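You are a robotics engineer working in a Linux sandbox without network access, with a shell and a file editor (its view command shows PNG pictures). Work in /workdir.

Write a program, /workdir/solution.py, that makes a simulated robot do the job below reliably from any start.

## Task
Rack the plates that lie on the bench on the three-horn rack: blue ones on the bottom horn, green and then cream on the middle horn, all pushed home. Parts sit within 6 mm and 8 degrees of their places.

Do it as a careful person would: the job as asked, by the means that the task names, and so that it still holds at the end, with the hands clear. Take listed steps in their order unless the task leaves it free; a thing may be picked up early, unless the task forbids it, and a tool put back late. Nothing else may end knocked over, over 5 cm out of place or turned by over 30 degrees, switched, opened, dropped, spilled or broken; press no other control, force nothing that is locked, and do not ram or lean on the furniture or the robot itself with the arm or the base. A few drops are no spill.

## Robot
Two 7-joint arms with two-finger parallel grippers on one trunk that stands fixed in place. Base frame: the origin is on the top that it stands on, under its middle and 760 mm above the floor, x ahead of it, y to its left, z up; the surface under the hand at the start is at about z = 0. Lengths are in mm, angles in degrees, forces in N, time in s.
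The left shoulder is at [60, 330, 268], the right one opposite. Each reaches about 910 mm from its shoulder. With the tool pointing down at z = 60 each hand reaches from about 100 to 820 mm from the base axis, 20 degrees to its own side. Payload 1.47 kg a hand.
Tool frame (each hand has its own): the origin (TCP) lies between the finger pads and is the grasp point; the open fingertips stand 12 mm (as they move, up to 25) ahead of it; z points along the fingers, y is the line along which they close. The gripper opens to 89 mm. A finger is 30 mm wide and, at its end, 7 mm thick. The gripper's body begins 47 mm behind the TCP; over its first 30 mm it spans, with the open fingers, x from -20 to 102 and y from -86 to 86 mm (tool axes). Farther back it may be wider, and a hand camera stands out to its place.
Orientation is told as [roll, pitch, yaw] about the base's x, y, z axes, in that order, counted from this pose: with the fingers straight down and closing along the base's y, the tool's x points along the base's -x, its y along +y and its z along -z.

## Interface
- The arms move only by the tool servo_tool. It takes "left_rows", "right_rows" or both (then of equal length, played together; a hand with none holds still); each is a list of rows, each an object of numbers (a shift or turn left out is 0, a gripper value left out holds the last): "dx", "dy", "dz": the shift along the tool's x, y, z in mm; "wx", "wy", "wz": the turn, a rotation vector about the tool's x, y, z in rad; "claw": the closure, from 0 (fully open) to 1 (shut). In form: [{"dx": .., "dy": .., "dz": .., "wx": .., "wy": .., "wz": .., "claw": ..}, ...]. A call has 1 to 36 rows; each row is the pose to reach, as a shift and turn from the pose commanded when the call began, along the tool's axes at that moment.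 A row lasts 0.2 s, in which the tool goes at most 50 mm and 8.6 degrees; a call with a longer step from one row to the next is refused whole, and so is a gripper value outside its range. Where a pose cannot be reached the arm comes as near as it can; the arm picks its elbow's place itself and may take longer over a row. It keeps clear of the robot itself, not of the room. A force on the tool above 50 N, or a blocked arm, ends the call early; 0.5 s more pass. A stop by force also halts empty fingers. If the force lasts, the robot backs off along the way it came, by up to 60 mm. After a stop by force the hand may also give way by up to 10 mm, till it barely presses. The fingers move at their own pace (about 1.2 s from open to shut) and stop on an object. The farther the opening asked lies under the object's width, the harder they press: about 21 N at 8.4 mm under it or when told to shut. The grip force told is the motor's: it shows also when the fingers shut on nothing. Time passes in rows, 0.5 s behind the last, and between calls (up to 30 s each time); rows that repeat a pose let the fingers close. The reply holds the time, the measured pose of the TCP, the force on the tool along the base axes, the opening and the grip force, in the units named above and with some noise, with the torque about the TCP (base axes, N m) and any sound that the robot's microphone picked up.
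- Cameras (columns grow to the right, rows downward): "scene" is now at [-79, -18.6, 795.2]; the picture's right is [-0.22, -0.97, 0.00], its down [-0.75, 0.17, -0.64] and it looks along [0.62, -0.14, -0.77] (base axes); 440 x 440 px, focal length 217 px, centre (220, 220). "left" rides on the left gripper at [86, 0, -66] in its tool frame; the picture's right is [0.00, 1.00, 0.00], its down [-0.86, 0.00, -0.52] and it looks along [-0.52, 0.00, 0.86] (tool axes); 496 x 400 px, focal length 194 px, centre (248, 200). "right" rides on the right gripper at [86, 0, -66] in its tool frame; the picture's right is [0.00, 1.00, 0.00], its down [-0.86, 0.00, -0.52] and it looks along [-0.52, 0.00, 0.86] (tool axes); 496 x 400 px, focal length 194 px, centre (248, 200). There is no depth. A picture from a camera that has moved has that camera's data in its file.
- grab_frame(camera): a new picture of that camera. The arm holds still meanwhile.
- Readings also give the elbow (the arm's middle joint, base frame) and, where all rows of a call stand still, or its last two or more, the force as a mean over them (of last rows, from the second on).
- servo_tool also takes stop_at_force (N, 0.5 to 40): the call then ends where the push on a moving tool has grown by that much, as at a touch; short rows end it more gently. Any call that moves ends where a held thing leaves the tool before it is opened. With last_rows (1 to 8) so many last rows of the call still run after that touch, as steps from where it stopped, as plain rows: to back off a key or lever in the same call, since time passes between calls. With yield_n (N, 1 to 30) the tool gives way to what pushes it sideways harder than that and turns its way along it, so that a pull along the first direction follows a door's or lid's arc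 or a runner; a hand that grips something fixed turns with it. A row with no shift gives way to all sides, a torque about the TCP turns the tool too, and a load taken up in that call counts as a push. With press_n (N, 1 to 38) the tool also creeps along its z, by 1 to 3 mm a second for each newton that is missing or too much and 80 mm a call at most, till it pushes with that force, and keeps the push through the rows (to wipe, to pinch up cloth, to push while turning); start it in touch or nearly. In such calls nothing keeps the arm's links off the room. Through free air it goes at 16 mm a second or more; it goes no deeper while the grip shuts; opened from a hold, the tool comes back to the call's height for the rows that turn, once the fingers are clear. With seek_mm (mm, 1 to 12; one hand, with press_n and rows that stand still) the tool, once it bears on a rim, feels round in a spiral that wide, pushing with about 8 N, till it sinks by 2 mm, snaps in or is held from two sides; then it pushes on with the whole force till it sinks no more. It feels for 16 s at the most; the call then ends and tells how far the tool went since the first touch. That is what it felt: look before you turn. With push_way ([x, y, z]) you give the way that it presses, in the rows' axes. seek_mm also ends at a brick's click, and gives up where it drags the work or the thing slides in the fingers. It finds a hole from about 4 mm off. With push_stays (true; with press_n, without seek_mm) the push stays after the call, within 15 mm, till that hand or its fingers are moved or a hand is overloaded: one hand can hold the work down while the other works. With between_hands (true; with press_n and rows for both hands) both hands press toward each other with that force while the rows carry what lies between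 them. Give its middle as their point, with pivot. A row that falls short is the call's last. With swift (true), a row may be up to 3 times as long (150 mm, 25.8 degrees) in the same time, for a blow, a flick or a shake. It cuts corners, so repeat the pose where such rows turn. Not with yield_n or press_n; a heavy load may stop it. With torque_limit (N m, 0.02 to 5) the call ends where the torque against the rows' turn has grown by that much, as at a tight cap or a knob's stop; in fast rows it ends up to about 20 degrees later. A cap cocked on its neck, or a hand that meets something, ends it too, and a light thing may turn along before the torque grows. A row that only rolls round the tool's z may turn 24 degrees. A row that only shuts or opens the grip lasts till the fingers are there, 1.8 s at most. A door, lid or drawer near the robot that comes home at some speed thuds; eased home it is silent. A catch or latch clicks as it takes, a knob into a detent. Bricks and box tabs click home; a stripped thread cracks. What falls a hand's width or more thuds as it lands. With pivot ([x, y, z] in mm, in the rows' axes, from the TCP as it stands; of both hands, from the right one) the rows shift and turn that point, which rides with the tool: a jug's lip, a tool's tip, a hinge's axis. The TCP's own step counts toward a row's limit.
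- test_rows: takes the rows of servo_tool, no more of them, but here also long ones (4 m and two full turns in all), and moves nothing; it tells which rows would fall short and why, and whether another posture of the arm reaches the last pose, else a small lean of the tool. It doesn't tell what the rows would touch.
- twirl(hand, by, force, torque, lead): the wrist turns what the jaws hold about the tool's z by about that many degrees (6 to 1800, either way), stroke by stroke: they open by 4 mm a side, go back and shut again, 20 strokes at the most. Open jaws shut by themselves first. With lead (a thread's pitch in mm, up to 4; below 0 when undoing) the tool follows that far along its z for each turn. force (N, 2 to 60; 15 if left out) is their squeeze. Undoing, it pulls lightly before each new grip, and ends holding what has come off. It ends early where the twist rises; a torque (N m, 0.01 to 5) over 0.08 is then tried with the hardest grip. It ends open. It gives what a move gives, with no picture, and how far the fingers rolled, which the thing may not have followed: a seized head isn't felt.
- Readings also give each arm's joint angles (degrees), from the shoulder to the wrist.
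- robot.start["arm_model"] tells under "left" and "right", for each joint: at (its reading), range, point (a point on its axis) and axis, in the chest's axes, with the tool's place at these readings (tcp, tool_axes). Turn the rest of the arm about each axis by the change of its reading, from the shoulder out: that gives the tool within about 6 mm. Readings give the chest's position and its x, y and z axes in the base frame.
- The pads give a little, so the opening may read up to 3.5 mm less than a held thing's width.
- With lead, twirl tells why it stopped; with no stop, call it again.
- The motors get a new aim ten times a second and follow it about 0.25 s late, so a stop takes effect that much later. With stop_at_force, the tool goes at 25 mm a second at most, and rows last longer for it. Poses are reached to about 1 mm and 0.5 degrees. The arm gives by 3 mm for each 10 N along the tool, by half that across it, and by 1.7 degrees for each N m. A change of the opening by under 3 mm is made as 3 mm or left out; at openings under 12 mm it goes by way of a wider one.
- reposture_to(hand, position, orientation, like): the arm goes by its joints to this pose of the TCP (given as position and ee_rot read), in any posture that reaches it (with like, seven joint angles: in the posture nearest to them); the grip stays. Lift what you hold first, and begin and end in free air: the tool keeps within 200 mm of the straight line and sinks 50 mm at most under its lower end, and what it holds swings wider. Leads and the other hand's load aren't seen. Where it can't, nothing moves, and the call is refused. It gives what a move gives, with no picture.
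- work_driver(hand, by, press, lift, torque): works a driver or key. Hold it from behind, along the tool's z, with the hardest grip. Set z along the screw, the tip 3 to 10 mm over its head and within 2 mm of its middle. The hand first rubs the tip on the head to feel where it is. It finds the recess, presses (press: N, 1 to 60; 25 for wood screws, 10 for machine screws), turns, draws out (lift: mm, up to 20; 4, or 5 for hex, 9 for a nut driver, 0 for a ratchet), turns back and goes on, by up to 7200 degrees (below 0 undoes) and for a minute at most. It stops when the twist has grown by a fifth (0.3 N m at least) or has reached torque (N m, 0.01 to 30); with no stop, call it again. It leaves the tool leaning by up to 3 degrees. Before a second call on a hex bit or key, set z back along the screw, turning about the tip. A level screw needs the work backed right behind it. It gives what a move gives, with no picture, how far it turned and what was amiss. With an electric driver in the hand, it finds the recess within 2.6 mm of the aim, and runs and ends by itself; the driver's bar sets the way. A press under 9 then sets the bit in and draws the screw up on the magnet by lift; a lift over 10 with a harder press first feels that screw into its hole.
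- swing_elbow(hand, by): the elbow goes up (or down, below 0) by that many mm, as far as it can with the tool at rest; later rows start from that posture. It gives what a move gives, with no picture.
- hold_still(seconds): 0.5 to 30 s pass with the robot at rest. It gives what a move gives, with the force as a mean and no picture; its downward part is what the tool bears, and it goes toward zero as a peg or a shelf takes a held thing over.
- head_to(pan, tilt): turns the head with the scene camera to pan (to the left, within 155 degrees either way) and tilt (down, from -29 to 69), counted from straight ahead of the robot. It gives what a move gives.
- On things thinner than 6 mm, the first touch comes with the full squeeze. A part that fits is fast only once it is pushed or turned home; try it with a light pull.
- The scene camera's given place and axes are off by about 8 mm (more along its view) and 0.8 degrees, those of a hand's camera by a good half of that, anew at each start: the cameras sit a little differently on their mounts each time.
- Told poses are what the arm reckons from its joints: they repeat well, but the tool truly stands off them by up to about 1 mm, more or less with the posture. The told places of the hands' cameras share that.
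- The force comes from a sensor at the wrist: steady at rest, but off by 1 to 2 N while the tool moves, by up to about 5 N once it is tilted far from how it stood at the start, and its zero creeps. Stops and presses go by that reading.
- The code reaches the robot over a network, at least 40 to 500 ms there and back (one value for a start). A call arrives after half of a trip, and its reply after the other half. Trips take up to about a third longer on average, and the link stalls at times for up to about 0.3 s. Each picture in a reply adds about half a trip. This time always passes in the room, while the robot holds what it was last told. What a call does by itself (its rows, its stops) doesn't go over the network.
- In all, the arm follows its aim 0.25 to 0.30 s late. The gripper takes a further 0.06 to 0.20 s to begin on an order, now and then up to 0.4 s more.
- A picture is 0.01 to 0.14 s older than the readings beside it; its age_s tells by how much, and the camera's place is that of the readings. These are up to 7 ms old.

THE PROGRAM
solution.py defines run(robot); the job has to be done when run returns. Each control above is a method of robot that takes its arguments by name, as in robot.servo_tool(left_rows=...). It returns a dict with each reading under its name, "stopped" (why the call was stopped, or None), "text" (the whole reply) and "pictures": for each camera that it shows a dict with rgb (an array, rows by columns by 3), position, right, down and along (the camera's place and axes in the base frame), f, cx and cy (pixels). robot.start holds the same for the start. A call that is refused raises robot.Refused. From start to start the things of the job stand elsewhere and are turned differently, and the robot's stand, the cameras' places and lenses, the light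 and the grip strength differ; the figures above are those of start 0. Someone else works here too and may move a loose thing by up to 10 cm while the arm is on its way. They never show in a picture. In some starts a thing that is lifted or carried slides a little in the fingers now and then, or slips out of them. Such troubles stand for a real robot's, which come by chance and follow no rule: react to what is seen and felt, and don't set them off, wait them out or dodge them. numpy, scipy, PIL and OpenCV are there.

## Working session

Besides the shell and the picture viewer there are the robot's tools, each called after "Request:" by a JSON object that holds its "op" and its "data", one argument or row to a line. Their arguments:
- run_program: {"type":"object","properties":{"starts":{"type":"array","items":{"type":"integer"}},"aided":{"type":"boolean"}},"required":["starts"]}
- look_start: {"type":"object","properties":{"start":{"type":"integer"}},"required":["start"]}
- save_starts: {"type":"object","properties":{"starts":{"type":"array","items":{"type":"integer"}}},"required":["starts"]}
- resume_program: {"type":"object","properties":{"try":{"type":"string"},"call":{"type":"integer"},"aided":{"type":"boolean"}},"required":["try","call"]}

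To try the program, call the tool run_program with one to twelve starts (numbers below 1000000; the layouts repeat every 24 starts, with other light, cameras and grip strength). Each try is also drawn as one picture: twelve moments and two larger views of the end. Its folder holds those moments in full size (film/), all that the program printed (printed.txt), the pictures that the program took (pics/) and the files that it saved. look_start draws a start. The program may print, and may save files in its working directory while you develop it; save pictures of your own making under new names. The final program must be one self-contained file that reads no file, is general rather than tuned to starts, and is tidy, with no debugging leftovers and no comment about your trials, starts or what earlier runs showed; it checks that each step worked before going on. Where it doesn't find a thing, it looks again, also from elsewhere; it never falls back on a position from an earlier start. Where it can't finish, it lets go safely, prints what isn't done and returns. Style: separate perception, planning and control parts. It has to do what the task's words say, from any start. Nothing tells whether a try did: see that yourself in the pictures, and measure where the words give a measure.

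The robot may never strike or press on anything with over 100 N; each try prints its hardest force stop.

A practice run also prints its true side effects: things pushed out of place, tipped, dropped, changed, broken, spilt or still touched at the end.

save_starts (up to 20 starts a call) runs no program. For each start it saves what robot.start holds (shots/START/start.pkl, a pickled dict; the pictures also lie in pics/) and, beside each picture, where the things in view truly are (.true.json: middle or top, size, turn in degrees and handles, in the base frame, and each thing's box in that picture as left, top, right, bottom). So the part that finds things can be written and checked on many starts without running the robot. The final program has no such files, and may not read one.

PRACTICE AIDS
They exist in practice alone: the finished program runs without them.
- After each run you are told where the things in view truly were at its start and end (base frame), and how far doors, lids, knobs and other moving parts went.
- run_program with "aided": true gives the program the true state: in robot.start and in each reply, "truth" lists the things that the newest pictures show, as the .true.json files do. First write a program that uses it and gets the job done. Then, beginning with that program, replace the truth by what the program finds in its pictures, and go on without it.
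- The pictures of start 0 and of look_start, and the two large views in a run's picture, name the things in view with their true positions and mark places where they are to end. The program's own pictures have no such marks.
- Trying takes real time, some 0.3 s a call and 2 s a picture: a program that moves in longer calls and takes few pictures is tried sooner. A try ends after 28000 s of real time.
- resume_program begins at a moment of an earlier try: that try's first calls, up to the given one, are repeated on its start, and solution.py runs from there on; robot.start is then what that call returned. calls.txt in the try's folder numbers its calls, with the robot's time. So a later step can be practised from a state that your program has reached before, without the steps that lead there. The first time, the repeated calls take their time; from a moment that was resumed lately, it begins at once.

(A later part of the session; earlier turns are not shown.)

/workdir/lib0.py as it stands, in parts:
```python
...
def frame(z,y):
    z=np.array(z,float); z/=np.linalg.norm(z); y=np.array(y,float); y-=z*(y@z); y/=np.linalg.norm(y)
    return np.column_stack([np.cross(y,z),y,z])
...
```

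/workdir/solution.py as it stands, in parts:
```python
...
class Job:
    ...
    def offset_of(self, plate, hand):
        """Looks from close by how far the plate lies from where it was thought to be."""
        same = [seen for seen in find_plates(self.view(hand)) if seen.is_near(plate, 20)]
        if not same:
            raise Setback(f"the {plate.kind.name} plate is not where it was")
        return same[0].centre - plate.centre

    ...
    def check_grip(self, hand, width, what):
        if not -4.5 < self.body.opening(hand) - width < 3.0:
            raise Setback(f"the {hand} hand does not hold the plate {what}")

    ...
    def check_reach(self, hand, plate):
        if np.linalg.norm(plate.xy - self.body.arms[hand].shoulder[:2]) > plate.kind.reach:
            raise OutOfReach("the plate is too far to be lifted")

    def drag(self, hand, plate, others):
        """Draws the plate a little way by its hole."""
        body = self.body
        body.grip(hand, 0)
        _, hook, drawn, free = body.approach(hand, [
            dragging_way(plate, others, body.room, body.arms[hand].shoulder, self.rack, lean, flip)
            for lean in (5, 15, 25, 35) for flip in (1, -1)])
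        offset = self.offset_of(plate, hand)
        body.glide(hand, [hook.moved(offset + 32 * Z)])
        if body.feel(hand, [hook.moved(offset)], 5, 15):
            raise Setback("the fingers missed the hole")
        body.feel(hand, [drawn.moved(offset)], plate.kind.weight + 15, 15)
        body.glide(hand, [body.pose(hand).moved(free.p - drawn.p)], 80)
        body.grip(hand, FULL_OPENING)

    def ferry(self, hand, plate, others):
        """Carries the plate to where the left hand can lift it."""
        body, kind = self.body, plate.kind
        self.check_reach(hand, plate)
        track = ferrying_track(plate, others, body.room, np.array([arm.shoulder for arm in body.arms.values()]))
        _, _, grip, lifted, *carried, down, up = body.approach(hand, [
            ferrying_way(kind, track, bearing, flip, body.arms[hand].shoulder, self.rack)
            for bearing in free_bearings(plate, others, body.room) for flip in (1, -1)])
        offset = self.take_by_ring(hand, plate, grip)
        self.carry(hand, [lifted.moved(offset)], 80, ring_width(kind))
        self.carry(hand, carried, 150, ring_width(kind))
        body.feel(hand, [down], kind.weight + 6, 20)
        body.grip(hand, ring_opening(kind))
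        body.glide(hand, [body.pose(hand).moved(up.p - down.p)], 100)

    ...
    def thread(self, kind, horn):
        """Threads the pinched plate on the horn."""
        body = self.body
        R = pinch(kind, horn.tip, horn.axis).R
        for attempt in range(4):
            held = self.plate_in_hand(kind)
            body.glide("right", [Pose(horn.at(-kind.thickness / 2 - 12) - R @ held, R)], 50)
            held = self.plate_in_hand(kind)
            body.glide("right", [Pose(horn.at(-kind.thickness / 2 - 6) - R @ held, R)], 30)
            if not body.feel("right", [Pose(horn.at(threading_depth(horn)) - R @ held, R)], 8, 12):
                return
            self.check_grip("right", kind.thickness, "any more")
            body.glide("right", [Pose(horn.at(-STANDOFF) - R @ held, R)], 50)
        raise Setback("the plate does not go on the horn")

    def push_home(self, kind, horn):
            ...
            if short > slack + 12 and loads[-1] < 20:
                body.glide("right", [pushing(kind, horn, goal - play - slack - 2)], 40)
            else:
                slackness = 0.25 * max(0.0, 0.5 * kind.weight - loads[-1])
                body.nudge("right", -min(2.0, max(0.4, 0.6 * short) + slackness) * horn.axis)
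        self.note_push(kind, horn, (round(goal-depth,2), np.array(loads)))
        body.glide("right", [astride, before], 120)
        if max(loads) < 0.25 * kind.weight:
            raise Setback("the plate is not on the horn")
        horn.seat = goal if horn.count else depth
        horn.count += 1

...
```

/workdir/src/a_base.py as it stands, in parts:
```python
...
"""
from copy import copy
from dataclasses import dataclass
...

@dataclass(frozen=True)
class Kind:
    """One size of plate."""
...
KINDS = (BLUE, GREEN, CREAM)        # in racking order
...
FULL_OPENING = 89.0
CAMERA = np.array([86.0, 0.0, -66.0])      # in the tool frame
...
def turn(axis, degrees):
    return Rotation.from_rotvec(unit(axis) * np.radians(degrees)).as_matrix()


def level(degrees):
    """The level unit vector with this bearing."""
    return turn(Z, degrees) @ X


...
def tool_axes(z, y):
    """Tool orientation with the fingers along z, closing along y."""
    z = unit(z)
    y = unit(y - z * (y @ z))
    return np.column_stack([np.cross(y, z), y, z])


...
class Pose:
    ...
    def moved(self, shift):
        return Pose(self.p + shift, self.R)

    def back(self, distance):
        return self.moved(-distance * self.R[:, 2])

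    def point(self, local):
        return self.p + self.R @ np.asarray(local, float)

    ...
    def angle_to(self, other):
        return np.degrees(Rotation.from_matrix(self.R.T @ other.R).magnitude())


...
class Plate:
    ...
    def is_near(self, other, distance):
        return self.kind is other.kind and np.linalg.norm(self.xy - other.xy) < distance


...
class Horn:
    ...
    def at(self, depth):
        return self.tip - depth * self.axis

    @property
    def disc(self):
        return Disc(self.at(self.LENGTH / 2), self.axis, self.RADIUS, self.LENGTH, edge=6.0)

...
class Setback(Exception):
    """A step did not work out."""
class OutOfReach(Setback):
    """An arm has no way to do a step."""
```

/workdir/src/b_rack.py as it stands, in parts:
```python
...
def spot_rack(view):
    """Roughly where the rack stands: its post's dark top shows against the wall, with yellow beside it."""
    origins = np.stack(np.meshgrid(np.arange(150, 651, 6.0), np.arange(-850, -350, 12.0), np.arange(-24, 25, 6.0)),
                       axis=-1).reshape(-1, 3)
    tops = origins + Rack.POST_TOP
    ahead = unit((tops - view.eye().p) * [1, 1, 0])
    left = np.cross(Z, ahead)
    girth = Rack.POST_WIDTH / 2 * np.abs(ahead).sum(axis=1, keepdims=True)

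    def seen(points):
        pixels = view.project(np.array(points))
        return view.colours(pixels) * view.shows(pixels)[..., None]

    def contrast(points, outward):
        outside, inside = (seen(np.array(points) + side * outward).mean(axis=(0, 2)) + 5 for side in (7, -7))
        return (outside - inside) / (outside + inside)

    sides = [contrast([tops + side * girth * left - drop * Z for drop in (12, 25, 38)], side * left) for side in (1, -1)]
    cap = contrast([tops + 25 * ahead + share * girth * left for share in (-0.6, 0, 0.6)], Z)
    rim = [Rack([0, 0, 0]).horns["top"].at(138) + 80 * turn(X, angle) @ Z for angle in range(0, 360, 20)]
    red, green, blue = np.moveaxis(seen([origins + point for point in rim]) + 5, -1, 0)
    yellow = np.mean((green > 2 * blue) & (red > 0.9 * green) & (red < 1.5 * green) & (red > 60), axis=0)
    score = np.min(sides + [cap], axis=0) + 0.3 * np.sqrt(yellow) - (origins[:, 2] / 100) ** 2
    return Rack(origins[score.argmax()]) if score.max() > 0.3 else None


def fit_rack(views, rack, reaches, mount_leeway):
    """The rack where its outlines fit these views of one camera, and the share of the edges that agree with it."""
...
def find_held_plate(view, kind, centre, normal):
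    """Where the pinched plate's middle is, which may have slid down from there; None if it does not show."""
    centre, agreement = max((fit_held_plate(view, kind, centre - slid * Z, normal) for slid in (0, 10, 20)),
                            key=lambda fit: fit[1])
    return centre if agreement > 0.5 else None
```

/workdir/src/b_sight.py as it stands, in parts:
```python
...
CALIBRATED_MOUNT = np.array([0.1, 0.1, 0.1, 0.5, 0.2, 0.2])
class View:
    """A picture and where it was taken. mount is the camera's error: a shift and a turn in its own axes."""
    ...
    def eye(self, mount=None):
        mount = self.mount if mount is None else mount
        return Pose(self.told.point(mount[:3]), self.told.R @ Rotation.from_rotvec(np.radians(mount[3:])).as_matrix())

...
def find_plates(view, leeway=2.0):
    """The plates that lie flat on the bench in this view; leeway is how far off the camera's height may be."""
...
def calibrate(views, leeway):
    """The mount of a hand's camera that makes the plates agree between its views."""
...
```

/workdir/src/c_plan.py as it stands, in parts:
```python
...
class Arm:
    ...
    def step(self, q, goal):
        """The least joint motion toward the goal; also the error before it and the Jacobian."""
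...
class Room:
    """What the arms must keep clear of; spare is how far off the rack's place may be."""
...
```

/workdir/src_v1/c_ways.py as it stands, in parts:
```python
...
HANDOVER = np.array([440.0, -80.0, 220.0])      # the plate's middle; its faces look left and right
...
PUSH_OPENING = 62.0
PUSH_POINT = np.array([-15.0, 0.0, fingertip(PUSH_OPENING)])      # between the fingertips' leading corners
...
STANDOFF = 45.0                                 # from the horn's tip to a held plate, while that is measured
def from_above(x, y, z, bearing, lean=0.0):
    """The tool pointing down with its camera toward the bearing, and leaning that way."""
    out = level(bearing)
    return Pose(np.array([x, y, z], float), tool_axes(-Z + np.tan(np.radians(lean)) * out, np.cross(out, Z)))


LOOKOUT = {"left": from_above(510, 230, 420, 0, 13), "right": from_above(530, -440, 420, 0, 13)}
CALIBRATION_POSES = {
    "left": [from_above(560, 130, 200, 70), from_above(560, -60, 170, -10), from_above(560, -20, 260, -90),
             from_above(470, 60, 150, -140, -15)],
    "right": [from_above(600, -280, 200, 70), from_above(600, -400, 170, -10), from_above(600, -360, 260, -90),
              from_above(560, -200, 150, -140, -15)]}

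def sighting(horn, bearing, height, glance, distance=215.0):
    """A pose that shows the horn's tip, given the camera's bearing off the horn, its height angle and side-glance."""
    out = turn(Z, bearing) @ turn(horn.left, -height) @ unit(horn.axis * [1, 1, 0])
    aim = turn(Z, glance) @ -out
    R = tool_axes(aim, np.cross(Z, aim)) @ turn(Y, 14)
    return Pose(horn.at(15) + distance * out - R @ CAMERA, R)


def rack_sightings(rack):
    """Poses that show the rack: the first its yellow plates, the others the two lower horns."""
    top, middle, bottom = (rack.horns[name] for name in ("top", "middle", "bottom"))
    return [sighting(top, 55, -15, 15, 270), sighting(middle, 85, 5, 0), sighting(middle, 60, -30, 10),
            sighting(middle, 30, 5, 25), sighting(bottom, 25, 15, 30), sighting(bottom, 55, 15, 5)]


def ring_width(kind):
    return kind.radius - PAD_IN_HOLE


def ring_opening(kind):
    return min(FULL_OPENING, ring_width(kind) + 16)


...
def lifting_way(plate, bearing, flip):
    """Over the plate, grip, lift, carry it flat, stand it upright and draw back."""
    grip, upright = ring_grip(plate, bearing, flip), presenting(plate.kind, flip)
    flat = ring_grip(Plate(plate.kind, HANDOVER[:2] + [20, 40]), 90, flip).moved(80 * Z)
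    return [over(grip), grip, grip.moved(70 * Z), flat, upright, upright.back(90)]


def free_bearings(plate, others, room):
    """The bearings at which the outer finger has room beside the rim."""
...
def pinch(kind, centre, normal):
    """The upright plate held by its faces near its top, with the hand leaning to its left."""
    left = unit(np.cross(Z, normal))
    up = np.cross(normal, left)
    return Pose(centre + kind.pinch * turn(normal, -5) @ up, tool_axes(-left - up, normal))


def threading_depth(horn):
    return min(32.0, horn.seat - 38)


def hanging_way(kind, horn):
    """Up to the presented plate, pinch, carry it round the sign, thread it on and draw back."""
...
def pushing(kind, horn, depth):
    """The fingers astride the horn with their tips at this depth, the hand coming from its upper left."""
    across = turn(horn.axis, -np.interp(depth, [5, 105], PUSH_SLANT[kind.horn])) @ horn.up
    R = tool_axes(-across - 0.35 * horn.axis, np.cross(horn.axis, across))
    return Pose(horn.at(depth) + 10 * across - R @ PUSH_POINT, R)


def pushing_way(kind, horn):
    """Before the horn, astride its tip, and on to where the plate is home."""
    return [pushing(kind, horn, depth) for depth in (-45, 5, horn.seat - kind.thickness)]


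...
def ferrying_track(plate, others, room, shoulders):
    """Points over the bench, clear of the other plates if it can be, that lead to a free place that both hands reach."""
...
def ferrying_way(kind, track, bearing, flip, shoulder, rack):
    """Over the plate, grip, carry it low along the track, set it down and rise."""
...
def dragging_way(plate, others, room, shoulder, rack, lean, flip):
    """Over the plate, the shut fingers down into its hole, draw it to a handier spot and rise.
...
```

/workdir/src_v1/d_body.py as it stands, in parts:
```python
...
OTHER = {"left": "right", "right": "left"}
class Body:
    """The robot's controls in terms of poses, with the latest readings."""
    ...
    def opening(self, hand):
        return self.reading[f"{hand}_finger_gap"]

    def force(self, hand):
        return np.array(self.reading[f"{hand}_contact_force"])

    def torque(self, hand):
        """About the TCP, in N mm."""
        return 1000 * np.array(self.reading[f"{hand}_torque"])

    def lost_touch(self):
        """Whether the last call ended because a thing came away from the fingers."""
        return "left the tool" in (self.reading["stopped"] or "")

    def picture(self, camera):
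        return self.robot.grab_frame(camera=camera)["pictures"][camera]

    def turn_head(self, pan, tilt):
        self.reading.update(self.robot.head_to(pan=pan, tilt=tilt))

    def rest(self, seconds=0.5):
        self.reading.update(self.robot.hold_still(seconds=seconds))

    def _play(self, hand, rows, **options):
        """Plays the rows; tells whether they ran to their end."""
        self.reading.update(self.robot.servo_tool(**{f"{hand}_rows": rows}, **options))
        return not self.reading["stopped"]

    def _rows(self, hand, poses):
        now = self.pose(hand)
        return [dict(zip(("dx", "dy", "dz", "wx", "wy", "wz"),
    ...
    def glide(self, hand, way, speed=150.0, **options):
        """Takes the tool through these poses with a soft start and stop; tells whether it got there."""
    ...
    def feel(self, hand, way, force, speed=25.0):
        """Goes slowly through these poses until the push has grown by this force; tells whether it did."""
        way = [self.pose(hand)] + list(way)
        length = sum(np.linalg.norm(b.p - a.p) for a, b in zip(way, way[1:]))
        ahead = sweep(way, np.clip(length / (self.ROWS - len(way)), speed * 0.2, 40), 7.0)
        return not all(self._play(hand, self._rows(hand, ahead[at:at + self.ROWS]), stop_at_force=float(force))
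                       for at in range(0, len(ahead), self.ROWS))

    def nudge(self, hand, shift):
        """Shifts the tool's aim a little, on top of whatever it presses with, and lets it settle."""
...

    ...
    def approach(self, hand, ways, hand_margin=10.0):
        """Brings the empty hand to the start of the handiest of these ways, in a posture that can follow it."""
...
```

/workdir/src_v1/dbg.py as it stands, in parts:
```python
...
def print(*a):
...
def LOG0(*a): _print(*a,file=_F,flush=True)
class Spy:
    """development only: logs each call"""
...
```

```bash
cd /workdir; sed -i 's/if score.max() > 0.3 else None/if score.max() > 0.4 else None/' src/b_rack.py; grep -h -A1 '@@ push' runs/028_start54/calls.log | grep '@@' | cut -c1-60; grep -n 'stop_at_force' runs/028_start54/calls.log | grep STOP | cut -c1-220 | head -20
cat > src/e_job.py <<'E'
# ======================================================================================
# Control: looking round
# ======================================================================================


class Scout:
    """Takes the cameras to where they see, and keeps their mounts and the rack's place."""

    def __init__(self, body):
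        self.body = body
        self.mounts = {camera: np.zeros(6) for camera in ("left", "right", "scene")}
        self.rack = None

    def view(self, camera, above_fingers=True):
        return View(self.body.picture(camera), self.mounts[camera], above_fingers and camera != "scene")

    def views_from(self, hand, poses):
        """Views from those of these poses that the hand can reach."""
        views = []
        for pose in poses:
            with suppress(OutOfReach):
                self.body.approach(hand, [[pose]])
                self.body.rest()
                views.append(self.view(hand))
        return views

    def park(self):
        """Takes both hands, open, to their lookouts over the bench."""
        for hand in OTHER:
            now = self.body.pose(hand)
            if np.linalg.norm(now.p - LOOKOUT[hand].p) > 10 or now.angle_to(LOOKOUT[hand]) > 5:
                self.body.approach(hand, [[LOOKOUT[hand]]])
            if self.body.opening(hand) < 25:
                self.body.grip(hand, FULL_OPENING)

    def set_rack(self, rack, spare=0.0):
        self.rack, self.body.room = rack, Room(rack, spare)

    def rough_views(self):
        """Sets of views in which to seek the rack: by the head, and then by the left hand."""
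        for pan in (-60, -85, -35):
            views = []
            for tilt in (25, 55):
                self.body.turn_head(pan, tilt)
                views.append(self.view("scene"))
            yield views
        yield from ([view] for view in self.views_from("left", FAR_SIGHTINGS))

    def locate_rack(self):
        rack = next(filter(None, map(find_rack, self.rough_views())), None)
        if rack is None:
            raise Setback("the rack is not to be seen")
        self.set_rack(rack, spare=12)

    def calibrate_hands(self):
        for hand in OTHER:
            views = self.views_from(hand, CALIBRATION_POSES[hand] + [LOOKOUT[hand]])
            for leeway in (25.0, 3.0):
                self.mounts[hand][:] = calibrate(views, leeway)

    def measure_rack(self):
        views = []
        for sightings, reaches, spare in ((top_sightings, (20, 14, 9, 5, 3), 4), (horn_sightings, (6, 3, 2), 0)):
            new = self.views_from("right", sightings(self.rack))
            if not new:
                raise Setback("the right hand cannot look at the rack")
            views += new
            rack, agreement = fit_rack(views, self.rack, reaches, CALIBRATED_MOUNT)
            if agreement < 0.45:
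                raise Setback("the rack does not show where it was thought to stand")
            self.set_rack(rack, spare)

    def prepare(self):
        self.locate_rack()
        self.park()
        self.calibrate_hands()
        self.measure_rack()

    def survey(self, thorough=False):
        """The plates on the bench, each as the nearest camera sees it."""
        self.park()
        views = [self.view(hand) for hand in OTHER]
        if thorough:
            for hand in OTHER:
                views += self.views_from(hand, SEARCH_POSES[hand])
                self.park()
        seen = [(np.linalg.norm(plate.centre - view.eye().p), plate) for view in views for plate in find_plates(view)]
        plates = []
        for _, plate in sorted(seen, key=lambda item: item[0]):
            if not any(plate.is_near(known, 40) for known in plates):
                plates.append(plate)
        return plates

    def offset_of(self, plate, hand):
        """Looks from close by how far the plate lies from where it was thought to be."""
        same = [seen for seen in find_plates(self.view(hand)) if seen.is_near(plate, 20)]
        if not same:
            raise Setback(f"the {plate.kind.name} plate is not where it was")
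        return same[0].centre - plate.centre

    def plate_in_hand(self, kind):
        """Looks where the middle of the pinched plate is, in the right tool's frame."""
        self.body.rest()
        tool = self.body.pose("right")
        centre = find_held_plate(self.view("right", above_fingers=False), kind, tool.point(pinched_middle(kind)),
                                 tool.R[:, 1])
        if centre is None:
            raise Setback("the plate does not show between the fingers")
        return (centre - tool.p) @ tool.R


# ======================================================================================
# Control: handling one plate
# ======================================================================================


@dataclass
class Hold:
    """What a hand holds, and the poses through which it has come with it."""
    kind: Kind
    by_ring: bool
    trail: list

    @property
    def width(self):
        return ring_width(self.kind) if self.by_ring else self.kind.thickness


class Hands:
    """The steps that take a plate from the bench to its place, and back if they fail."""

    def __init__(self, body, scout):
        self.body, self.scout = body, scout
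        self.holds = {}
        self.engaged = set()        # hands whose fingers are at a plate

    # ---- holding and carrying

    def holding(self, hand):
        hold = self.holds.get(hand)
        if hold and not -4.5 < self.body.opening(hand) - hold.width < 3.0:
            del self.holds[hand]
        return self.holds.get(hand)

    def check_hold(self, hand):
        if not self.holding(hand):
            raise Setback(f"the {hand} hand does not hold the plate")

    def seize(self, hand, kind, by_ring, pose, speed):
        """Slides the open fingers to this pose and shuts them on the plate."""
        self.engaged.add(hand)
        if self.body.feel(hand, [pose], 5.5, speed):
            raise Setback(f"a finger of the {hand} hand met something")
        self.body.grip(hand, 0)
        self.holds[hand] = Hold(kind, by_ring, [pose])
        self.check_hold(hand)

    def withdraw(self, hand, distance=80.0):
        """Lets go of what is between the fingers and backs them out."""
        body = self.body
        if body.opening(hand) > 3 and (self.holds.pop(hand, None) or body.squeezing(hand)):
            body.grip(hand, body.opening(hand) + 20)
        self.holds.pop(hand, None)
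        body.glide(hand, [body.pose(hand).back(distance)], 80)
        self.engaged.discard(hand)

    def carry(self, hand, way, speed):
        body = self.body
        for pose in way:
            for _ in range(3):
                arrived, slid = body.glide(hand, [pose], speed), body.lost_touch()
                if not arrived:
                    body.rest(1.0)
                self.check_hold(hand)
                if not slid:
                    break
            if not arrived or np.linalg.norm(body.pose(hand).p - pose.p) > 20:
                raise Setback(f"the {hand} hand was held up on its way")
            self.holds[hand].trail.append(pose)

    def lower(self, hand, grip):
        """Lowers a plate held by its ring until it rests; tells whether that is on the bench."""
        self.body.feel(hand, [grip], self.holds[hand].kind.weight + 6, 20)
        return self.body.pose(hand).p[2] < grip.p[2] + 8

    # ---- from the bench

    def check_reach(self, hand, plate):
        if np.linalg.norm(plate.xy - self.body.arms[hand].shoulder[:2]) > plate.kind.reach:
            raise OutOfReach("the plate is too far to be lifted")

    def lift(self, hand, plate, grip, lifted):
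        """From over the plate: looks where just it lies, grips its ring and lifts it."""
        self.body.grip(hand, ring_opening(plate.kind))
        offset = self.scout.offset_of(plate, hand)
        self.body.glide(hand, [grip.moved(offset + 32 * Z)])
        self.seize(hand, plate.kind, True, grip.moved(offset), 15)
        self.carry(hand, [lifted.moved(offset)], 80)

    def drag(self, hand, plate, others):
        """Draws the plate a little way by its hole."""
        body = self.body
        body.grip(hand, 0)
        _, hook, drawn, _ = body.approach(hand, [
            dragging_way(plate, others, body.room, body.arms[hand].shoulder, self.scout.rack, lean, flip)
            for lean in (5, 15, 25, 35) for flip in (1, -1)])
        offset = self.scout.offset_of(plate, hand)
        body.glide(hand, [hook.moved(offset + 32 * Z)])
        self.engaged.add(hand)
        if body.feel(hand, [hook.moved(offset)], 5.5, 15):
            raise Setback("the fingers missed the hole")
        body.feel(hand, [drawn.moved(offset)], plate.kind.weight + 15, 15)
        self.withdraw(hand, 70)

    def ferry(self, hand, plate, others):
        """Carries the plate to where the left hand can lift it."""
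        body = self.body
        self.check_reach(hand, plate)
        track = ferrying_track(plate, others, body.room, np.array([arm.shoulder for arm in body.arms.values()]))
        _, _, grip, lifted, *carried, down, _ = body.approach(hand, [
            ferrying_way(plate.kind, track, bearing, flip, body.arms[hand].shoulder, self.scout.rack)
            for bearing in free_bearings(plate, others, body.room) for flip in (1, -1)])
        self.lift(hand, plate, grip, lifted)
        self.carry(hand, carried, 150)
        if not self.lower(hand, down):
            raise Setback("the plate came down on something")
        self.withdraw(hand, 90)

    def bring_nearer(self, plate, others):
        hand = min(OTHER, key=lambda name: np.linalg.norm(self.body.arms[name].shoulder[:2] - plate.xy))
        try:
            self.ferry(hand, plate, others)
        except OutOfReach:
            self.drag(hand, plate, others)

    def present(self, plate, others):
        """The left hand lifts the plate and stands it upright."""
        body = self.body
        self.check_reach("left", plate)
        _, grip, lifted, flat, upright, _ = body.approach("left", [
            lifting_way(plate, bearing, flip) for bearing in free_bearings(plate, others, body.room) for flip in (1, -1)])
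        self.lift("left", plate, grip, lifted)
        self.carry("left", [flat], 150)
        self.carry("left", [upright], 120)

    # ---- to the horn

    def hang(self, kind, horn):
        """The right hand pinches the presented plate, takes it over and hangs it on the horn."""
        body = self.body
        body.grip("right", 50)
        _, take, *carried = body.approach("right", [hanging_way(kind, horn)], hand_margin=-10)[:5]
        self.check_hold("left")
        body.glide("right", [take.back(80)])
        self.seize("right", kind, False, take, 25)
        self.withdraw("left", 90)
        self.carry("right", carried, 130)
        self.thread(kind, horn)
        self.withdraw("right")
        body.glide("right", [body.pose("right").moved(70 * horn.axis)], 100)

    def thread(self, kind, horn):
        """Threads the pinched plate on the horn; where it catches, it tries again where the horn pushed it."""
        body, R, aside = self.body, pinch(kind, horn.tip, horn.axis).R, np.zeros(3)

        def with_middle_at(depth):
            return Pose(horn.at(depth) + aside - R @ held, R)

        for _ in range(6):
            for gap, speed in ((12, 50), (6, 30)):
                self.check_hold("right")
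                held = self.scout.plate_in_hand(kind)
                idle = body.force("right")
                body.glide("right", [with_middle_at(-kind.thickness / 2 - gap)], speed)
            body.feel("right", [with_middle_at(threading_depth(horn))], 8, 12)
            if horn.depth_of(body.pose("right").point(held)) > kind.thickness / 2 + 6:
                return
            push = body.force("right") - idle
            push -= (push @ horn.axis) * horn.axis
            aside += 2.0 * push / max(np.linalg.norm(push), 1.5)
            body.glide("right", [with_middle_at(-STANDOFF)], 50)
        raise Setback("the plate does not go on the horn")

    def push(self, kind, horn, depth, slack):
        """Pushes the plate's face to this depth, at the last in small steps, or until it bears within slack of it.

        Returns the depth reached and the greatest load."""
        body = self.body
        before, astride, _ = body.approach("right", [pushing_way(kind, horn)], hand_margin=-np.inf)
        body.glide("right", [before])
        body.rest()
        idle, most = body.force("right"), 0.0
        body.feel("right", [astride], 10)
        for _ in range(50):
            reached = horn.depth_of(body.pose("right").point(PUSH_POINT))
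            short, load = depth - reached, (body.force("right") - idle) @ horn.axis
            most = max(most, load)
            if short < 0 or load > (0.7 * kind.weight + 8 if short < slack else 38):
                break
            if short > slack + 12 and load < 20:
                body.glide("right", [pushing(kind, horn, depth - slack - 2)], 40)
            else:
                give = 0.25 * max(0.0, 0.5 * kind.weight - load)
                body.nudge("right", -min(2.0, max(0.4, 0.6 * short) + give) * horn.axis)
        body.glide("right", [astride, before], 120)
        return reached, most

    def push_home(self, kind, horn):
        """Pushes the plate along the horn; tells whether it came home.

        The first plate on a horn goes on until it bears, which tells where the others belong. These are brought to
        within a fraction of a millimetre of the stack, so that the hand does not squeeze it."""
        self.body.grip("right", PUSH_OPENING)
        self.body.room.solids.append(horn.load(15, horn.seat, kind.radius))
        home = horn.seat - kind.thickness
        aim, slack, tolerance = (home - 0.3 - 0.45 * horn.count, 1.5, 1.5) if horn.count else (home + 8, 14.0, 12.0)
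        for _ in range(3):
            reached, load = self.push(kind, horn, aim, slack)
            if load < 0.25 * kind.weight:
                raise Setback("the plate is not on the horn")
            if reached > aim - tolerance:
                break
        horn.seat = home if horn.count and reached > aim - tolerance else reached
        horn.count += 1
        self.scout.set_rack(self.scout.rack)
        return reached > aim - tolerance

    # ---- back to the bench

    def hand_back(self):
        """The right hand brings its plate back to the handover, where the left takes it by its ring again."""
        body, hold = self.body, self.holds["right"]
        if not self.holding("left"):
            held = pinched_middle(hold.kind)
            with suppress(Setback):
                held = self.scout.plate_in_hand(hold.kind)
            take, *carried = hold.trail
            self.carry("right", carried[::-1] + [Pose(HANDOVER - take.R @ held, take.R)], 100)
            trail = self.presented.trail
            self.seize("left", hold.kind, True, trail[-1], 25)
            self.holds["left"].trail = trail
        self.withdraw("right", 110)

    def clear(self):
        """Lays down what the hands hold where it was taken from, and backs the fingers out."""
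        self.body.rest(1.0)
        if self.holding("right") and not self.holds["right"].by_ring:
            self.hand_back()
        for hand in ("right", "left"):
            if self.holding(hand):
                grip, *carried = self.holds[hand].trail
                self.carry(hand, carried[::-1], 100)
                self.lower(hand, grip)
            if hand in self.engaged:
                self.withdraw(hand)


# ======================================================================================
# The job
# ======================================================================================


class Job:
    """Racks the plates kind by kind, and keeps count."""

    ROUNDS = 70             # of looking and moving a plate
    TRIES = 4               # at a plate that lies in one place

    def __init__(self, robot):
        self.body = Body(robot)
        self.scout = Scout(self.body)
        self.hands = Hands(self.body, self.scout)
        self.plates, self.failures, self.faults = [], [], []
        self.racked, self.total = dict.fromkeys(KINDS, 0), dict.fromkeys(KINDS, 0)

    def persist(self, step, tries=3):
        for remaining in reversed(range(tries)):
            try:
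                return step()
            except Setback as setback:
                if not remaining:
                    raise
                print(f"Trying again: {setback}.")

    def lying(self, kind):
        return [plate for plate in self.plates if plate.kind is kind]

    def survey(self, thorough=False):
        self.plates = self.persist(lambda: self.scout.survey(thorough))
        for kind in KINDS:
            self.total[kind] = max(self.total[kind], self.racked[kind] + len(self.lying(kind)))

    def next_plate(self, kind):
        """The handiest plate of this kind that is still worth a try, or None."""
        self.survey()
        if not self.lying(kind) and self.racked[kind] < max(1, self.total[kind]):
            self.survey(thorough=True)
        shoulder = self.body.arms["left"].shoulder[:2]
        options = [(sum(plate.is_near(failed, 25) for failed in self.failures), np.linalg.norm(plate.xy - shoulder), plate)
                   for plate in self.lying(kind)]
        tries, _, plate = min(options, key=lambda option: option[:2], default=(self.TRIES, 0, None))
        return plate if tries < self.TRIES else None

    def advance(self, plate):
        """Racks the plate, or brings it nearer if the left hand cannot lift it where it lies."""
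        kind, horn = plate.kind, self.scout.rack.horns[plate.kind.horn]
        others = [other for other in self.plates if other is not plate]
        try:
            self.hands.present(plate, others)
        except OutOfReach:
            self.hands.bring_nearer(plate, others)
            return
        self.hands.hang(kind, horn)
        if not self.hands.push_home(kind, horn):
            self.faults.append(f"a {kind.name} plate is on its horn but not home")
        self.racked[kind] += 1

    def work(self):
        self.persist(self.scout.prepare)
        rounds = iter(range(self.ROUNDS))
        for kind in KINDS:
            if any(self.lying(earlier) for earlier in KINDS[:KINDS.index(kind)] if earlier.horn == kind.horn):
                raise Setback(f"the {kind.name} plates have to wait for those that go on before them")
            for _, plate in zip(rounds, iter(lambda: self.next_plate(kind), None)):
                try:
                    self.advance(plate)
                except Setback as setback:
                    print(f"Starting over: {setback}.")
                    self.failures.append(plate)
                    self.persist(self.hands.clear)

    def report(self):
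        self.faults += [f"{self.total[kind] - self.racked[kind]} of the {kind.name} plates not racked"
                        for kind in KINDS if self.racked[kind] < self.total[kind]]
        self.faults += [f"no {kind.name} plate was found" for kind in KINDS if not self.total[kind]]
        counts = ", ".join(f"{self.racked[kind]} {kind.name}" for kind in KINDS)
        print(f"Racked {counts}." + "".join(f"\nNot done: {fault}." for fault in self.faults))


def run(robot):
    job = Job(robot)
    try:
        job.work()
    except Setback as setback:
        job.faults.append(str(setback))
        with suppress(Setback):
            job.hands.clear()
            job.scout.park()
    job.report()
E
python3 - <<'E'
def sub(path,*pairs):
    s=open(path).read()
    for a,b in pairs:
        assert a in s,(path,a)
        s=s.replace(a,b)
    open(path,'w').write(s)
sub('/workdir/src/a_base.py',("from copy import copy","from contextlib import suppress\nfrom copy import copy"),
 ("        return self.tip - depth * self.axis\n","        return self.tip - depth * self.axis\n\n    def depth_of(self, point):\n        return (self.tip - point) @ self.axis\n"),
 ("@dataclass\nclass Plate:","@dataclass(eq=False)\nclass Plate:"))
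sub('/workdir/src/e_job.py',
 ("        self.engaged = set()        # hands whose fingers are at a plate\n","        self.engaged = set()        # hands whose fingers are at a plate\n        self.presented = []         # the left hand's last trail to the handover\n"),
 ("        self.carry(\"left\", [upright], 120)\n","        self.carry(\"left\", [upright], 120)\n        self.presented = self.holds[\"left\"].trail\n"),
 ('''            trail = self.presented.trail
            self.seize("left", hold.kind, True, trail[-1], 25)
            self.holds["left"].trail = trail
''','''            self.seize("left", hold.kind, True, self.presented[-1], 25)
            self.holds["left"].trail = self.presented
'''),
 ("        body, hold = self.body, self.holds[\"right\"]\n","        hold = self.holds[\"right\"]\n"),
 ('''        if body.opening(hand) > 3 and (self.holds.pop(hand, None) or body.squeezing(hand)):
            body.grip(hand, body.opening(hand) + 20)
''','''        if body.opening(hand) > 3 and body.squeezing(hand):
            body.grip(hand, body.opening(hand) + 20)
'''))
sub('/workdir/src/d_body.py',
 ('''    def torque(self, hand):
        """About the TCP, in N mm."""
        return 1000 * np.array(self.reading[f"{hand}_torque"])
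''','''    def squeezing(self, hand):
        return self.reading[f"{hand}_grip_force"] > 4
'''),
 ('''        self.reading.update(self.robot.servo_tool(**{f"{hand}_rows": rows}, **options))
''','''        try:
            self.reading.update(self.robot.servo_tool(**{f"{hand}_rows": rows}, **options))
        except self.robot.Refused as refusal:
            raise Setback(f"a move of the {hand} hand was refused ({refusal})") from refusal
'''))
sub('/workdir/src/c_ways.py',
 ('''def rack_sightings(rack):
    """Poses that show the rack: the first its yellow plates, the others the two lower horns."""
    top, middle, bottom = (rack.horns[name] for name in ("top", "middle", "bottom"))
    return [sighting(top, 55, -15, 15, 270), sighting(middle, 85, 5, 0), sighting(middle, 60, -30, 10),
            sighting(middle, 30, 5, 25), sighting(bottom, 25, 15, 30), sighting(bottom, 55, 15, 5)]
''','''def top_sightings(rack):
    """Shows the yellow plates, from far enough off for a rack whose place is known only roughly."""
    return [sighting(rack.horns["top"], 55, -15, 15, 270)]


def horn_sightings(rack):
    middle, bottom = rack.horns["middle"], rack.horns["bottom"]
    return [sighting(middle, 85, 5, 0), sighting(middle, 60, -30, 10), sighting(middle, 30, 5, 25),
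            sighting(bottom, 25, 15, 30), sighting(bottom, 55, 15, 5)]
'''),
 ('''def sighting(horn, bearing, height, glance, distance=215.0):''','''def looking(eye, aim):
    """The pose that puts the camera there, with this direction a little above the fingers in its picture."""
    R = tool_axes(aim, np.cross(Z, aim)) @ turn(Y, 14)
    return Pose(eye - R @ CAMERA, R)


FAR_SIGHTINGS = [looking(np.array([520.0, 60.0, 680.0]), level(-115)), looking(np.array([330.0, 80.0, 700.0]), level(-100))]


def sighting(horn, bearing, height, glance, distance=215.0):'''),
 ('''    aim = turn(Z, glance) @ -out
    R = tool_axes(aim, np.cross(Z, aim)) @ turn(Y, 14)
    return Pose(horn.at(15) + distance * out - R @ CAMERA, R)
''','''    return looking(horn.at(15) + distance * out, turn(Z, glance) @ -out)
'''),
 ('''

def looking(''','''SEARCH_POSES = {"left": [from_above(480, 220, 420, 90, 13), from_above(480, -40, 420, -90, 13)],
                "right": [from_above(520, -380, 420, 90, 13), from_above(600, -620, 420, -90, 13)]}


def looking('''),
 ('''def threading_depth(horn):''','''def pinched_middle(kind):
    """Where that pinch has the plate's middle, in the tool frame."""
    tool = pinch(kind, np.zeros(3), X)
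    return -tool.p @ tool.R


def threading_depth(horn):'''))
E
cat > src/x_dev.py <<'E'


import pickle, traceback
_plain_run = run
class DScout(Scout):
    log=[]
    def view(s,camera,above_fingers=True):
        v=super().view(camera,above_fingers); r=s.body.robot
        s.log.append(dict(n=r.n,cam=camera,tag='band' if not above_fingers else '',truth=r.truth,mount=s.mounts[camera].copy(),pose={h:(s.body.pose(h).p,s.body.pose(h).R) for h in OTHER}))
        pickle.dump(s.log,open('log.pkl','wb')); return v
    def set_rack(s,rack,spare=0.0):
        super().set_rack(rack,spare); LOG0('@@ rack',rack.frame.p,round(rack.yaw,2),[(h.count,round(float(h.seat),1)) for h in rack.horns.values()])
        if not spare: LOG0('@@ mounts',s.mounts['left'].round(2).tolist(),s.mounts['right'].round(2).tolist())
    def survey(s,thorough=False):
        p=super().survey(thorough); LOG0('@@ survey',thorough,[(q.kind.name[0],*np.round(q.xy).astype(int).tolist()) for q in p]); return p
    def offset_of(s,plate,hand):
        o=super().offset_of(plate,hand); LOG0('@@ hover',hand,plate.kind.name,plate.xy,'offset',o); return o
    def plate_in_hand(s,kind):
        h=super().plate_in_hand(kind); LOG0('@@ held',kind.name,'slip',s.body.pose('right').R@(h-pinched_middle(kind))); return h
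class DHands(Hands):
    def push(s,kind,horn,depth,slack):
        r=super().push(kind,horn,depth,slack); LOG0('@@ push',kind.name,'aim',round(depth,1),'reached',np.round(r,1)); return r
Scout,Hands=DScout,DHands
def run(robot):
    _plain_run(Spy(robot))
E
cat > build.sh <<'E'
cd /workdir; P="src/a_base.py src/b_sight.py src/b_rack.py src/c_plan.py src/c_ways.py src/d_body.py src/e_job.py"
python3 - $P <<'F'
import sys
open('solution.py','w').write('\n\n\n'.join(open(p).read().strip('\n') for p in sys.argv[1:])+'\n')
F
[ -n "$1" ] && { echo >> solution.py; cat src/dbg.py >> solution.py; for x in "$@"; do cat src/$x.py >> solution.py; done; }
python3 -c "import ast;ast.parse(open('solution.py').read())"
E
sh build.sh x_dev; python3 -c "
import os; os.chdir('/tmp'); exec(open('/workdir/solution.py').read())"; python3 -m pyflakes solution.py 2>&1 | head
```

```text
@@ push blue short (np.float64(2.25), array([-0.2, 10.3, 11.
@@ push blue short (np.float64(0.25), array([-0.1, 11.8, 11.
@@ push blue short (np.float64(1.1), array([-0.3, 11.6, 11.3
@@ push green short (np.float64(1.63), array([ 0.5,  6.2,  5
@@ push green short (np.float64(0.23), array([0.6, 5.5, 6.4,
@@ push green short (np.float64(0.67), array([-0.2,  6.5,  6
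@@ push green short (np.float64(0.5), array([0.6, 5.7, 6.4, 
@@ push cream short (np.float64(1.55), array([0. , 3.9, 3.4,
@@ push cream short (np.float64(2.19), array([0.3, 3.5, 4.2,
@@ push cream short (np.float64(2.62), array([0.1, 4. , 4. ,
@@ push cream short (np.float64(2.97), array([-0.8,  3. ,  3
python3.13: No module named pyflakes
```

```bash
cd /workdir; sed -i 's/body.grip(hand, body.opening(hand) + 20)/body.grip(hand, body.opening(hand) + 18)/' src/e_job.py; sh build.sh x_dev
```

```text
(no output)
```

Request:
{"op": "run_program", "data": {
  "starts": [100,101,105,108],
  "aided": true
}}

```text
start 100: the program ran to its end; ended at 1505 s after 826 calls; force stops 0; side effects: none; picture: runs/030_start100/film.png
truly, at the start (base frame, mm): two-kilo weight plate middle [472.0, -39.0, 10.0], turned 85.0 degrees; two-kilo weight plate middle [448.0, -513.0, 10.0], turned 90.0 degrees; two-kilo weight plate middle [452.0, -276.0, 10.0], turned 84.0 degrees; one-kilo weight plate middle [461.0, 203.0, 8.0], turned 123.0 degrees; one-kilo weight plate middle [702.0, 209.0, 8.0], turned 82.0 degrees; one-kilo weight plate middle [682.0, -182.0, 8.0], turned 98.0 degrees; one-kilo weight plate middle [678.0, -554.0, 8.0], turned 86.0 degrees; half-kilo weight plate middle [493.0, -703.0, 6.0], turned 98.0 degrees; half-kilo weight plate middle [712.0, 5.0, 6.0], turned 94.0 degrees; half-kilo weight plate middle [668.0, -366.0, 6.0], turned 86.0 degrees; half-kilo weight plate middle [681.0, -728.0, 6.0], turned 92.0 degrees; one-and-a-half-kilo weight plate middle [248.0, -600.0, 601.0], turned 95.0 degrees; one-and-a-half-kilo weight plate middle [229.0, -600.0, 600.0], turned 92.0 degrees; five-kilo weight plate middle [233.0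, -600.0, 145.0], turned 92.0 degrees
truly, at the end (base frame, mm): two-kilo weight plate middle [256.0, -600.0, 146.0], turned 86.0 degrees; two-kilo weight plate middle [295.0, -600.0, 148.0], turned 93.0 degrees; two-kilo weight plate middle [276.0, -600.0, 147.0], turned 90.0 degrees; one-kilo weight plate middle [258.0, -600.0, 386.0], turned 88.0 degrees; one-kilo weight plate middle [274.0, -600.0, 387.0], turned 89.0 degrees; half-kilo weight plate middle [313.0, -600.0, 389.0], turned 94.0 degrees; half-kilo weight plate middle [300.0, -600.0, 388.0], turned 89.0 degrees; half-kilo weight plate middle [326.0, -600.0, 390.0], turned 90.0 degrees; one-and-a-half-kilo weight plate middle [248.0, -600.0, 601.0], turned 95.0 degrees; one-and-a-half-kilo weight plate middle [229.0, -600.0, 600.0], turned 92.0 degrees; five-kilo weight plate middle [233.0, -600.0, 145.0], turned 92.0 degrees
truly, parts that move: check scale tare button slides from 0 (shut) to 2 (open) mm: -0 at the start, -0 to -0 on the way, -0 at the end
Racked 3 blue, 4 green, 4 cream.

start 101: the program ran to its end; ended at 1440 s after 791 calls; force stops 0; side effects: none; picture: runs/030_start101/film.png
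truly, at the start (base frame, mm): two-kilo weight plate middle [425.0, -40.0, 10.0], turned 90.0 degrees; two-kilo weight plate middle [418.0, -495.0, 10.0], turned 96.0 degrees; two-kilo weight plate middle [419.0, -260.0, 10.0], turned 95.0 degrees; one-kilo weight plate middle [424.0, 181.0, 8.0], turned 106.0 degrees; one-kilo weight plate middle [654.0, 164.0, 8.0], turned 90.0 degrees; one-kilo weight plate middle [637.0, -183.0, 8.0], turned 92.0 degrees; one-kilo weight plate middle [623.0, -551.0, 8.0], turned 92.0 degrees; half-kilo weight plate middle [452.0, -705.0, 6.0], turned 95.0 degrees; half-kilo weight plate middle [648.0, -6.0, 6.0], turned 94.0 degrees; half-kilo weight plate middle [616.0, -361.0, 6.0], turned 92.0 degrees; half-kilo weight plate middle [638.0, -740.0, 6.0], turned 63.0 degrees; five-kilo weight plate middle [183.0, -600.0, 145.0], turned 92.0 degrees
truly, at the end (base frame, mm): two-kilo weight plate middle [206.0, -600.0, 146.0], turned 87.0 degrees; two-kilo weight plate middle [245.0, -600.0, 148.0], turned 93.0 degrees; two-kilo weight plate middle [226.0, -600.0, 147.0], turned 91.0 degrees; half-kilo weight plate middle [276.0, -600.0, 390.0], turned 91.0 degrees; one-and-a-half-kilo weight plate middle [198.0, -600.0, 601.0], turned 95.0 degrees; one-and-a-half-kilo weight plate middle [179.0, -600.0, 600.0], turned 92.0 degrees
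truly, parts that move: check scale tare button slides from 0 (shut) to 2 (open) mm: -0 at the start, -0 to -0 on the way, -0 at the end
Racked 3 blue, 4 green, 4 cream.

start 105: the program ran to its end; ended at 1524 s after 806 calls; force stops 0; side effects: none; picture: runs/030_start105/film.png
truly, at the start (base frame, mm): two-kilo weight plate middle [475.0, -40.0, 10.0], turned 90.0 degrees; two-kilo weight plate middle [470.0, -503.0, 10.0], turned 93.0 degrees; two-kilo weight plate middle [474.0, -246.0, 10.0], turned 90.0 degrees; one-kilo weight plate middle [463.0, 192.0, 8.0], turned 83.0 degrees; one-kilo weight plate middle [695.0, 171.0, 8.0], turned 90.0 degrees; one-kilo weight plate middle [681.0, -181.0, 8.0], turned 86.0 degrees; one-kilo weight plate middle [694.0, -544.0, 8.0], turned 94.0 degrees; half-kilo weight plate middle [493.0, -707.0, 6.0], turned 94.0 degrees; half-kilo weight plate middle [667.0, -6.0, 6.0], turned 86.0 degrees; half-kilo weight plate middle [679.0, -362.0, 6.0], turned 87.0 degrees; half-kilo weight plate middle [675.0, -741.0, 6.0], turned 83.0 degrees; one-and-a-half-kilo weight plate middle [248.0, -600.0, 601.0], turned 95.0 degrees; one-and-a-half-kilo weight plate middle [229.0, -600.0, 600.0], turned 92.0 degrees; five-kilo weight plate middle [233.0, -600.0, 145.0], turned 92.0 degrees
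truly, at the end (base frame, mm): two-kilo weight plate middle [256.0, -600.0, 146.0], turned 87.0 degrees; two-kilo weight plate middle [294.0, -600.0, 148.0], turned 93.0 degrees; two-kilo weight plate middle [275.0, -600.0, 147.0], turned 88.0 degrees; one-kilo weight plate middle [274.0, -600.0, 387.0], turned 90.0 degrees; half-kilo weight plate middle [314.0, -600.0, 389.0], turned 91.0 degrees; half-kilo weight plate middle [300.0, -600.0, 388.0], turned 90.0 degrees; half-kilo weight plate middle [327.0, -600.0, 390.0], turned 90.0 degrees; one-and-a-half-kilo weight plate middle [248.0, -600.0, 601.0], turned 95.0 degrees; one-and-a-half-kilo weight plate middle [229.0, -600.0, 600.0], turned 92.0 degrees; five-kilo weight plate middle [233.0, -600.0, 145.0], turned 92.0 degrees
truly, parts that move: check scale tare button slides from 0 (shut) to 2 (open) mm: -0 at the start, -0 to -0 on the way, -0 at the end
Racked 3 blue, 4 green, 4 cream.

start 108: the program ran to its end; ended at 1464 s after 818 calls; force stops 0; side effects: none; picture: runs/030_start108/film.png
truly, at the start (base frame, mm): two-kilo weight plate middle [468.0, -34.0, 10.0], turned 87.0 degrees; two-kilo weight plate middle [460.0, -510.0, 10.0], turned 92.0 degrees; two-kilo weight plate middle [464.0, -262.0, 10.0], turned 101.0 degrees; one-kilo weight plate middle [459.0, 181.0, 8.0], turned 101.0 degrees; one-kilo weight plate middle [665.0, 179.0, 8.0], turned 102.0 degrees; one-kilo weight plate middle [707.0, -180.0, 8.0], turned 88.0 degrees; one-kilo weight plate middle [682.0, -530.0, 8.0], turned 88.0 degrees; half-kilo weight plate middle [481.0, -698.0, 6.0], turned 94.0 degrees; half-kilo weight plate middle [694.0, -7.0, 6.0], turned 96.0 degrees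; half-kilo weight plate middle [709.0, -362.0, 6.0], turned 91.0 degrees; half-kilo weight plate middle [657.0, -703.0, 6.0], turned 92.0 degrees; one-and-a-half-kilo weight plate middle [248.0, -600.0, 601.0], turned 95.0 degrees; one-and-a-half-kilo weight plate middle [229.0, -600.0, 600.0], turned 92.0 degrees
truly, at the end (base frame, mm): two-kilo weight plate middle [256.0, -600.0, 146.0], turned 86.0 degrees; two-kilo weight plate middle [294.0, -600.0, 148.0], turned 97.0 degrees; two-kilo weight plate middle [275.0, -600.0, 147.0], turned 89.0 degrees; one-kilo weight plate middle [274.0, -600.0, 387.0], turned 91.0 degrees; half-kilo weight plate middle [314.0, -600.0, 389.0], turned 92.0 degrees; half-kilo weight plate middle [301.0, -600.0, 388.0], turned 88.0 degrees; half-kilo weight plate middle [327.0, -600.0, 390.0], turned 90.0 degrees; one-and-a-half-kilo weight plate middle [248.0, -600.0, 601.0], turned 95.0 degrees; one-and-a-half-kilo weight plate middle [229.0, -600.0, 600.0], turned 92.0 degrees; five-kilo weight plate middle [233.0, -600.0, 145.0], turned 92.0 degrees
truly, parts that move: check scale tare button slides from 0 (shut) to 2 (open) mm: -0 at the start, -0 to -0 on the way, -0 at the end
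Racked 3 blue, 4 green, 4 cream.
```

```bash
cd /workdir; cat > ana.py <<'E'
import sys,glob,re,pickle,numpy as np
np.set_printoptions(precision=1,suppress=True,linewidth=200)
for d in sorted(sum((glob.glob(f'runs/{p}*') for p in sys.argv[1:]),[])):
    L=open(d+'/calls.log').read().split('\n')
    print('==',d)
    racks=[l[8:].split('[(')[0] for l in L if l.startswith('@@ rack')]; print('  rack',racks[:3])
    sl=np.array([np.array(re.search(r'\[(.*)\]',l).group(1).split(),float) for l in L if l.startswith('@@ held')])
    if len(sl): print('  held',len(sl),'mean',sl.mean(0),'max',abs(sl).max(0))
    of=np.array([np.array(re.findall(r'\[(.*?)\]',l)[-1].split(),float) for l in L if l.startswith('@@ hover')])
    if len(of): print('  hover',len(of),'max',abs(of).max(0))
    print('  push',[re.sub(r'@@ push (.)\w+ aim ([\d.]+) reached \[ *([\d.]+) +([\d.-]+) *\]',r'\1 \2>\3/\4',l) for l in L if l.startswith('@@ push')])
    for i,l in enumerate(L):
        if l.startswith(('Start','Try','Not','Rack')) or 'REFUSED' in l or 'True' in l and 'survey' in l or 'STOP' in l or l.startswith('     !'): print('  ',l[:230])
E
python3 ana.py 030
```

```text
== runs/030_start100
  rack ['[ 380.1 -602.9   -0.3] -0.01 ', '[ 376.4 -603.2   -4.2] -0.2 ', '[ 376.8 -599.3   -1.8] 0.64 ']
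  held 26 mean [ 0.3 -0.5 -0.3] max [0.8 2.2 2.3]
  hover 19 max [2.1 2.  2.2]
  push ['b 121.0>111.1/25.9', 'b 91.4>91.8/11.9', 'b 71.9>72.3/13.3', 'g 151.0>141.9/21.2', 'g 126.1>126.2/8.', 'g 110.7>111.4/7.7', 'g 95.2>95.3/7.7', 'c 82.3>82.6/5.9', 'c 69.3>69.6/4.5', 'c 56.4>57.2/4.6', 'c 43.4>44.2/5.']
     #628 servo19 r t1143.6 p[380.6,-594.4,446.2] e[4.4,-44.7,-92.4] F[0.1,0.1,-3.9] T[-0.02,0.13,-0.07] g12.5/26.9 q[-58,-35,26,125,-23,61,-115] {'stop_at_force': 8.0} STOP row 5 (right hand): the force on the tool changed by as muc
     #793 servo14 r t1456.6 p[380.8,-594.7,446.7] e[5.1,-45.2,-92.6] F[1.7,0.0,-3.9] T[0.09,0.12,-0.07] g12.5/27.3 q[-58,-35,26,125,-24,60,-115] {'stop_at_force': 8.0} STOP row 5 (right hand): the force on the tool changed by as much
   Racked 3 blue, 4 green, 4 cream.
== runs/030_start101
  rack ['[ 329.2 -607.3    0.6] -0.28 ', '[ 326.4 -602.3   -3. ] -0.13 ', '[ 327.2 -599.6   -1.1] 0.73 ']
  held 22 mean [-0.2 -0.6 -1.4] max [0.7 2.4 2.5]
  hover 18 max [3.2 4.  3.4]
  push ['b 121.0>111.7/21.9', 'b 91.9>92./14.', 'b 72.5>72.7/13.4', 'g 151.0>142.3/18.', 'g 126.5>126.6/7.7', 'g 111.1>111.4/7.2', 'g 95.6>96.3/7.3', 'c 82.7>83.1/4.1', 'c 69.7>70.5/4.5', 'c 56.8>57./4.7', 'c 43.8>44.8/4.7']
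   Racked 3 blue, 4 green, 4 cream.
== runs/030_start105
  rack ['[ 380.8 -604.9   -0.4] 0.19 ', '[ 375.3 -602.7   -2.8] -0.4 ', '[ 376.6 -600.8   -1.4] 0.15 ']
  held 22 mean [-0.3 -1.5 -3.3] max [0.7 3.1 9.5]
  hover 19 max [1.9 2.7 2. ]
  push ['b 121.0>111.5/24.8', 'b 91.8>92.2/13.', 'b 72.3>73.2/11.7', 'g 151.0>142.1/19.5', 'g 126.4>126.6/7.7', 'g 110.9>111./7.2', 'g 95.5>95.6/7.1', 'c 82.5>83.1/4.6', 'c 69.6>70.5/4.3', 'c 56.6>56.9/5.2', 'c 43.7>43.8/5.1']
   Racked 3 blue, 4 green, 4 cream.
== runs/030_start108
  rack ['[ 379.3 -607.4    0.1] -0.01 ', '[ 376.2 -601.7   -1.7] -0.33 ', '[ 376.8 -600.2   -0.9] 0.16 ']
  held 24 mean [-0.1 -0.1 -0.8] max [0.4 1.8 5.1]
  hover 19 max [1.9 3.  2.1]
  push ['b 121.0>111.4/23.5', 'b 91.7>92.6/14.8', 'b 72.2>73.3/11.5', 'g 151.0>142.1/16.2', 'g 126.4>126.5/6.9', 'g 110.9>111./7.4', 'g 95.5>96./6.9', 'c 82.5>82.8/4.4', 'c 69.6>70.1/4.8', 'c 56.6>57.2/4.4', 'c 43.7>43.9/4.2']
     #561 servo19 r t1005.7 p[381.2,-595.3,446.8] e[4.4,-45.0,-92.6] F[1.2,0.3,-3.7] T[0.08,0.18,-0.13] g12.5/28.0 q[-56,-34,25,124,-25,61,-113] {'stop_at_force': 8.0} STOP row 5 (right hand): the force on the tool changed by as much
   Racked 3 blue, 4 green, 4 cream.
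```

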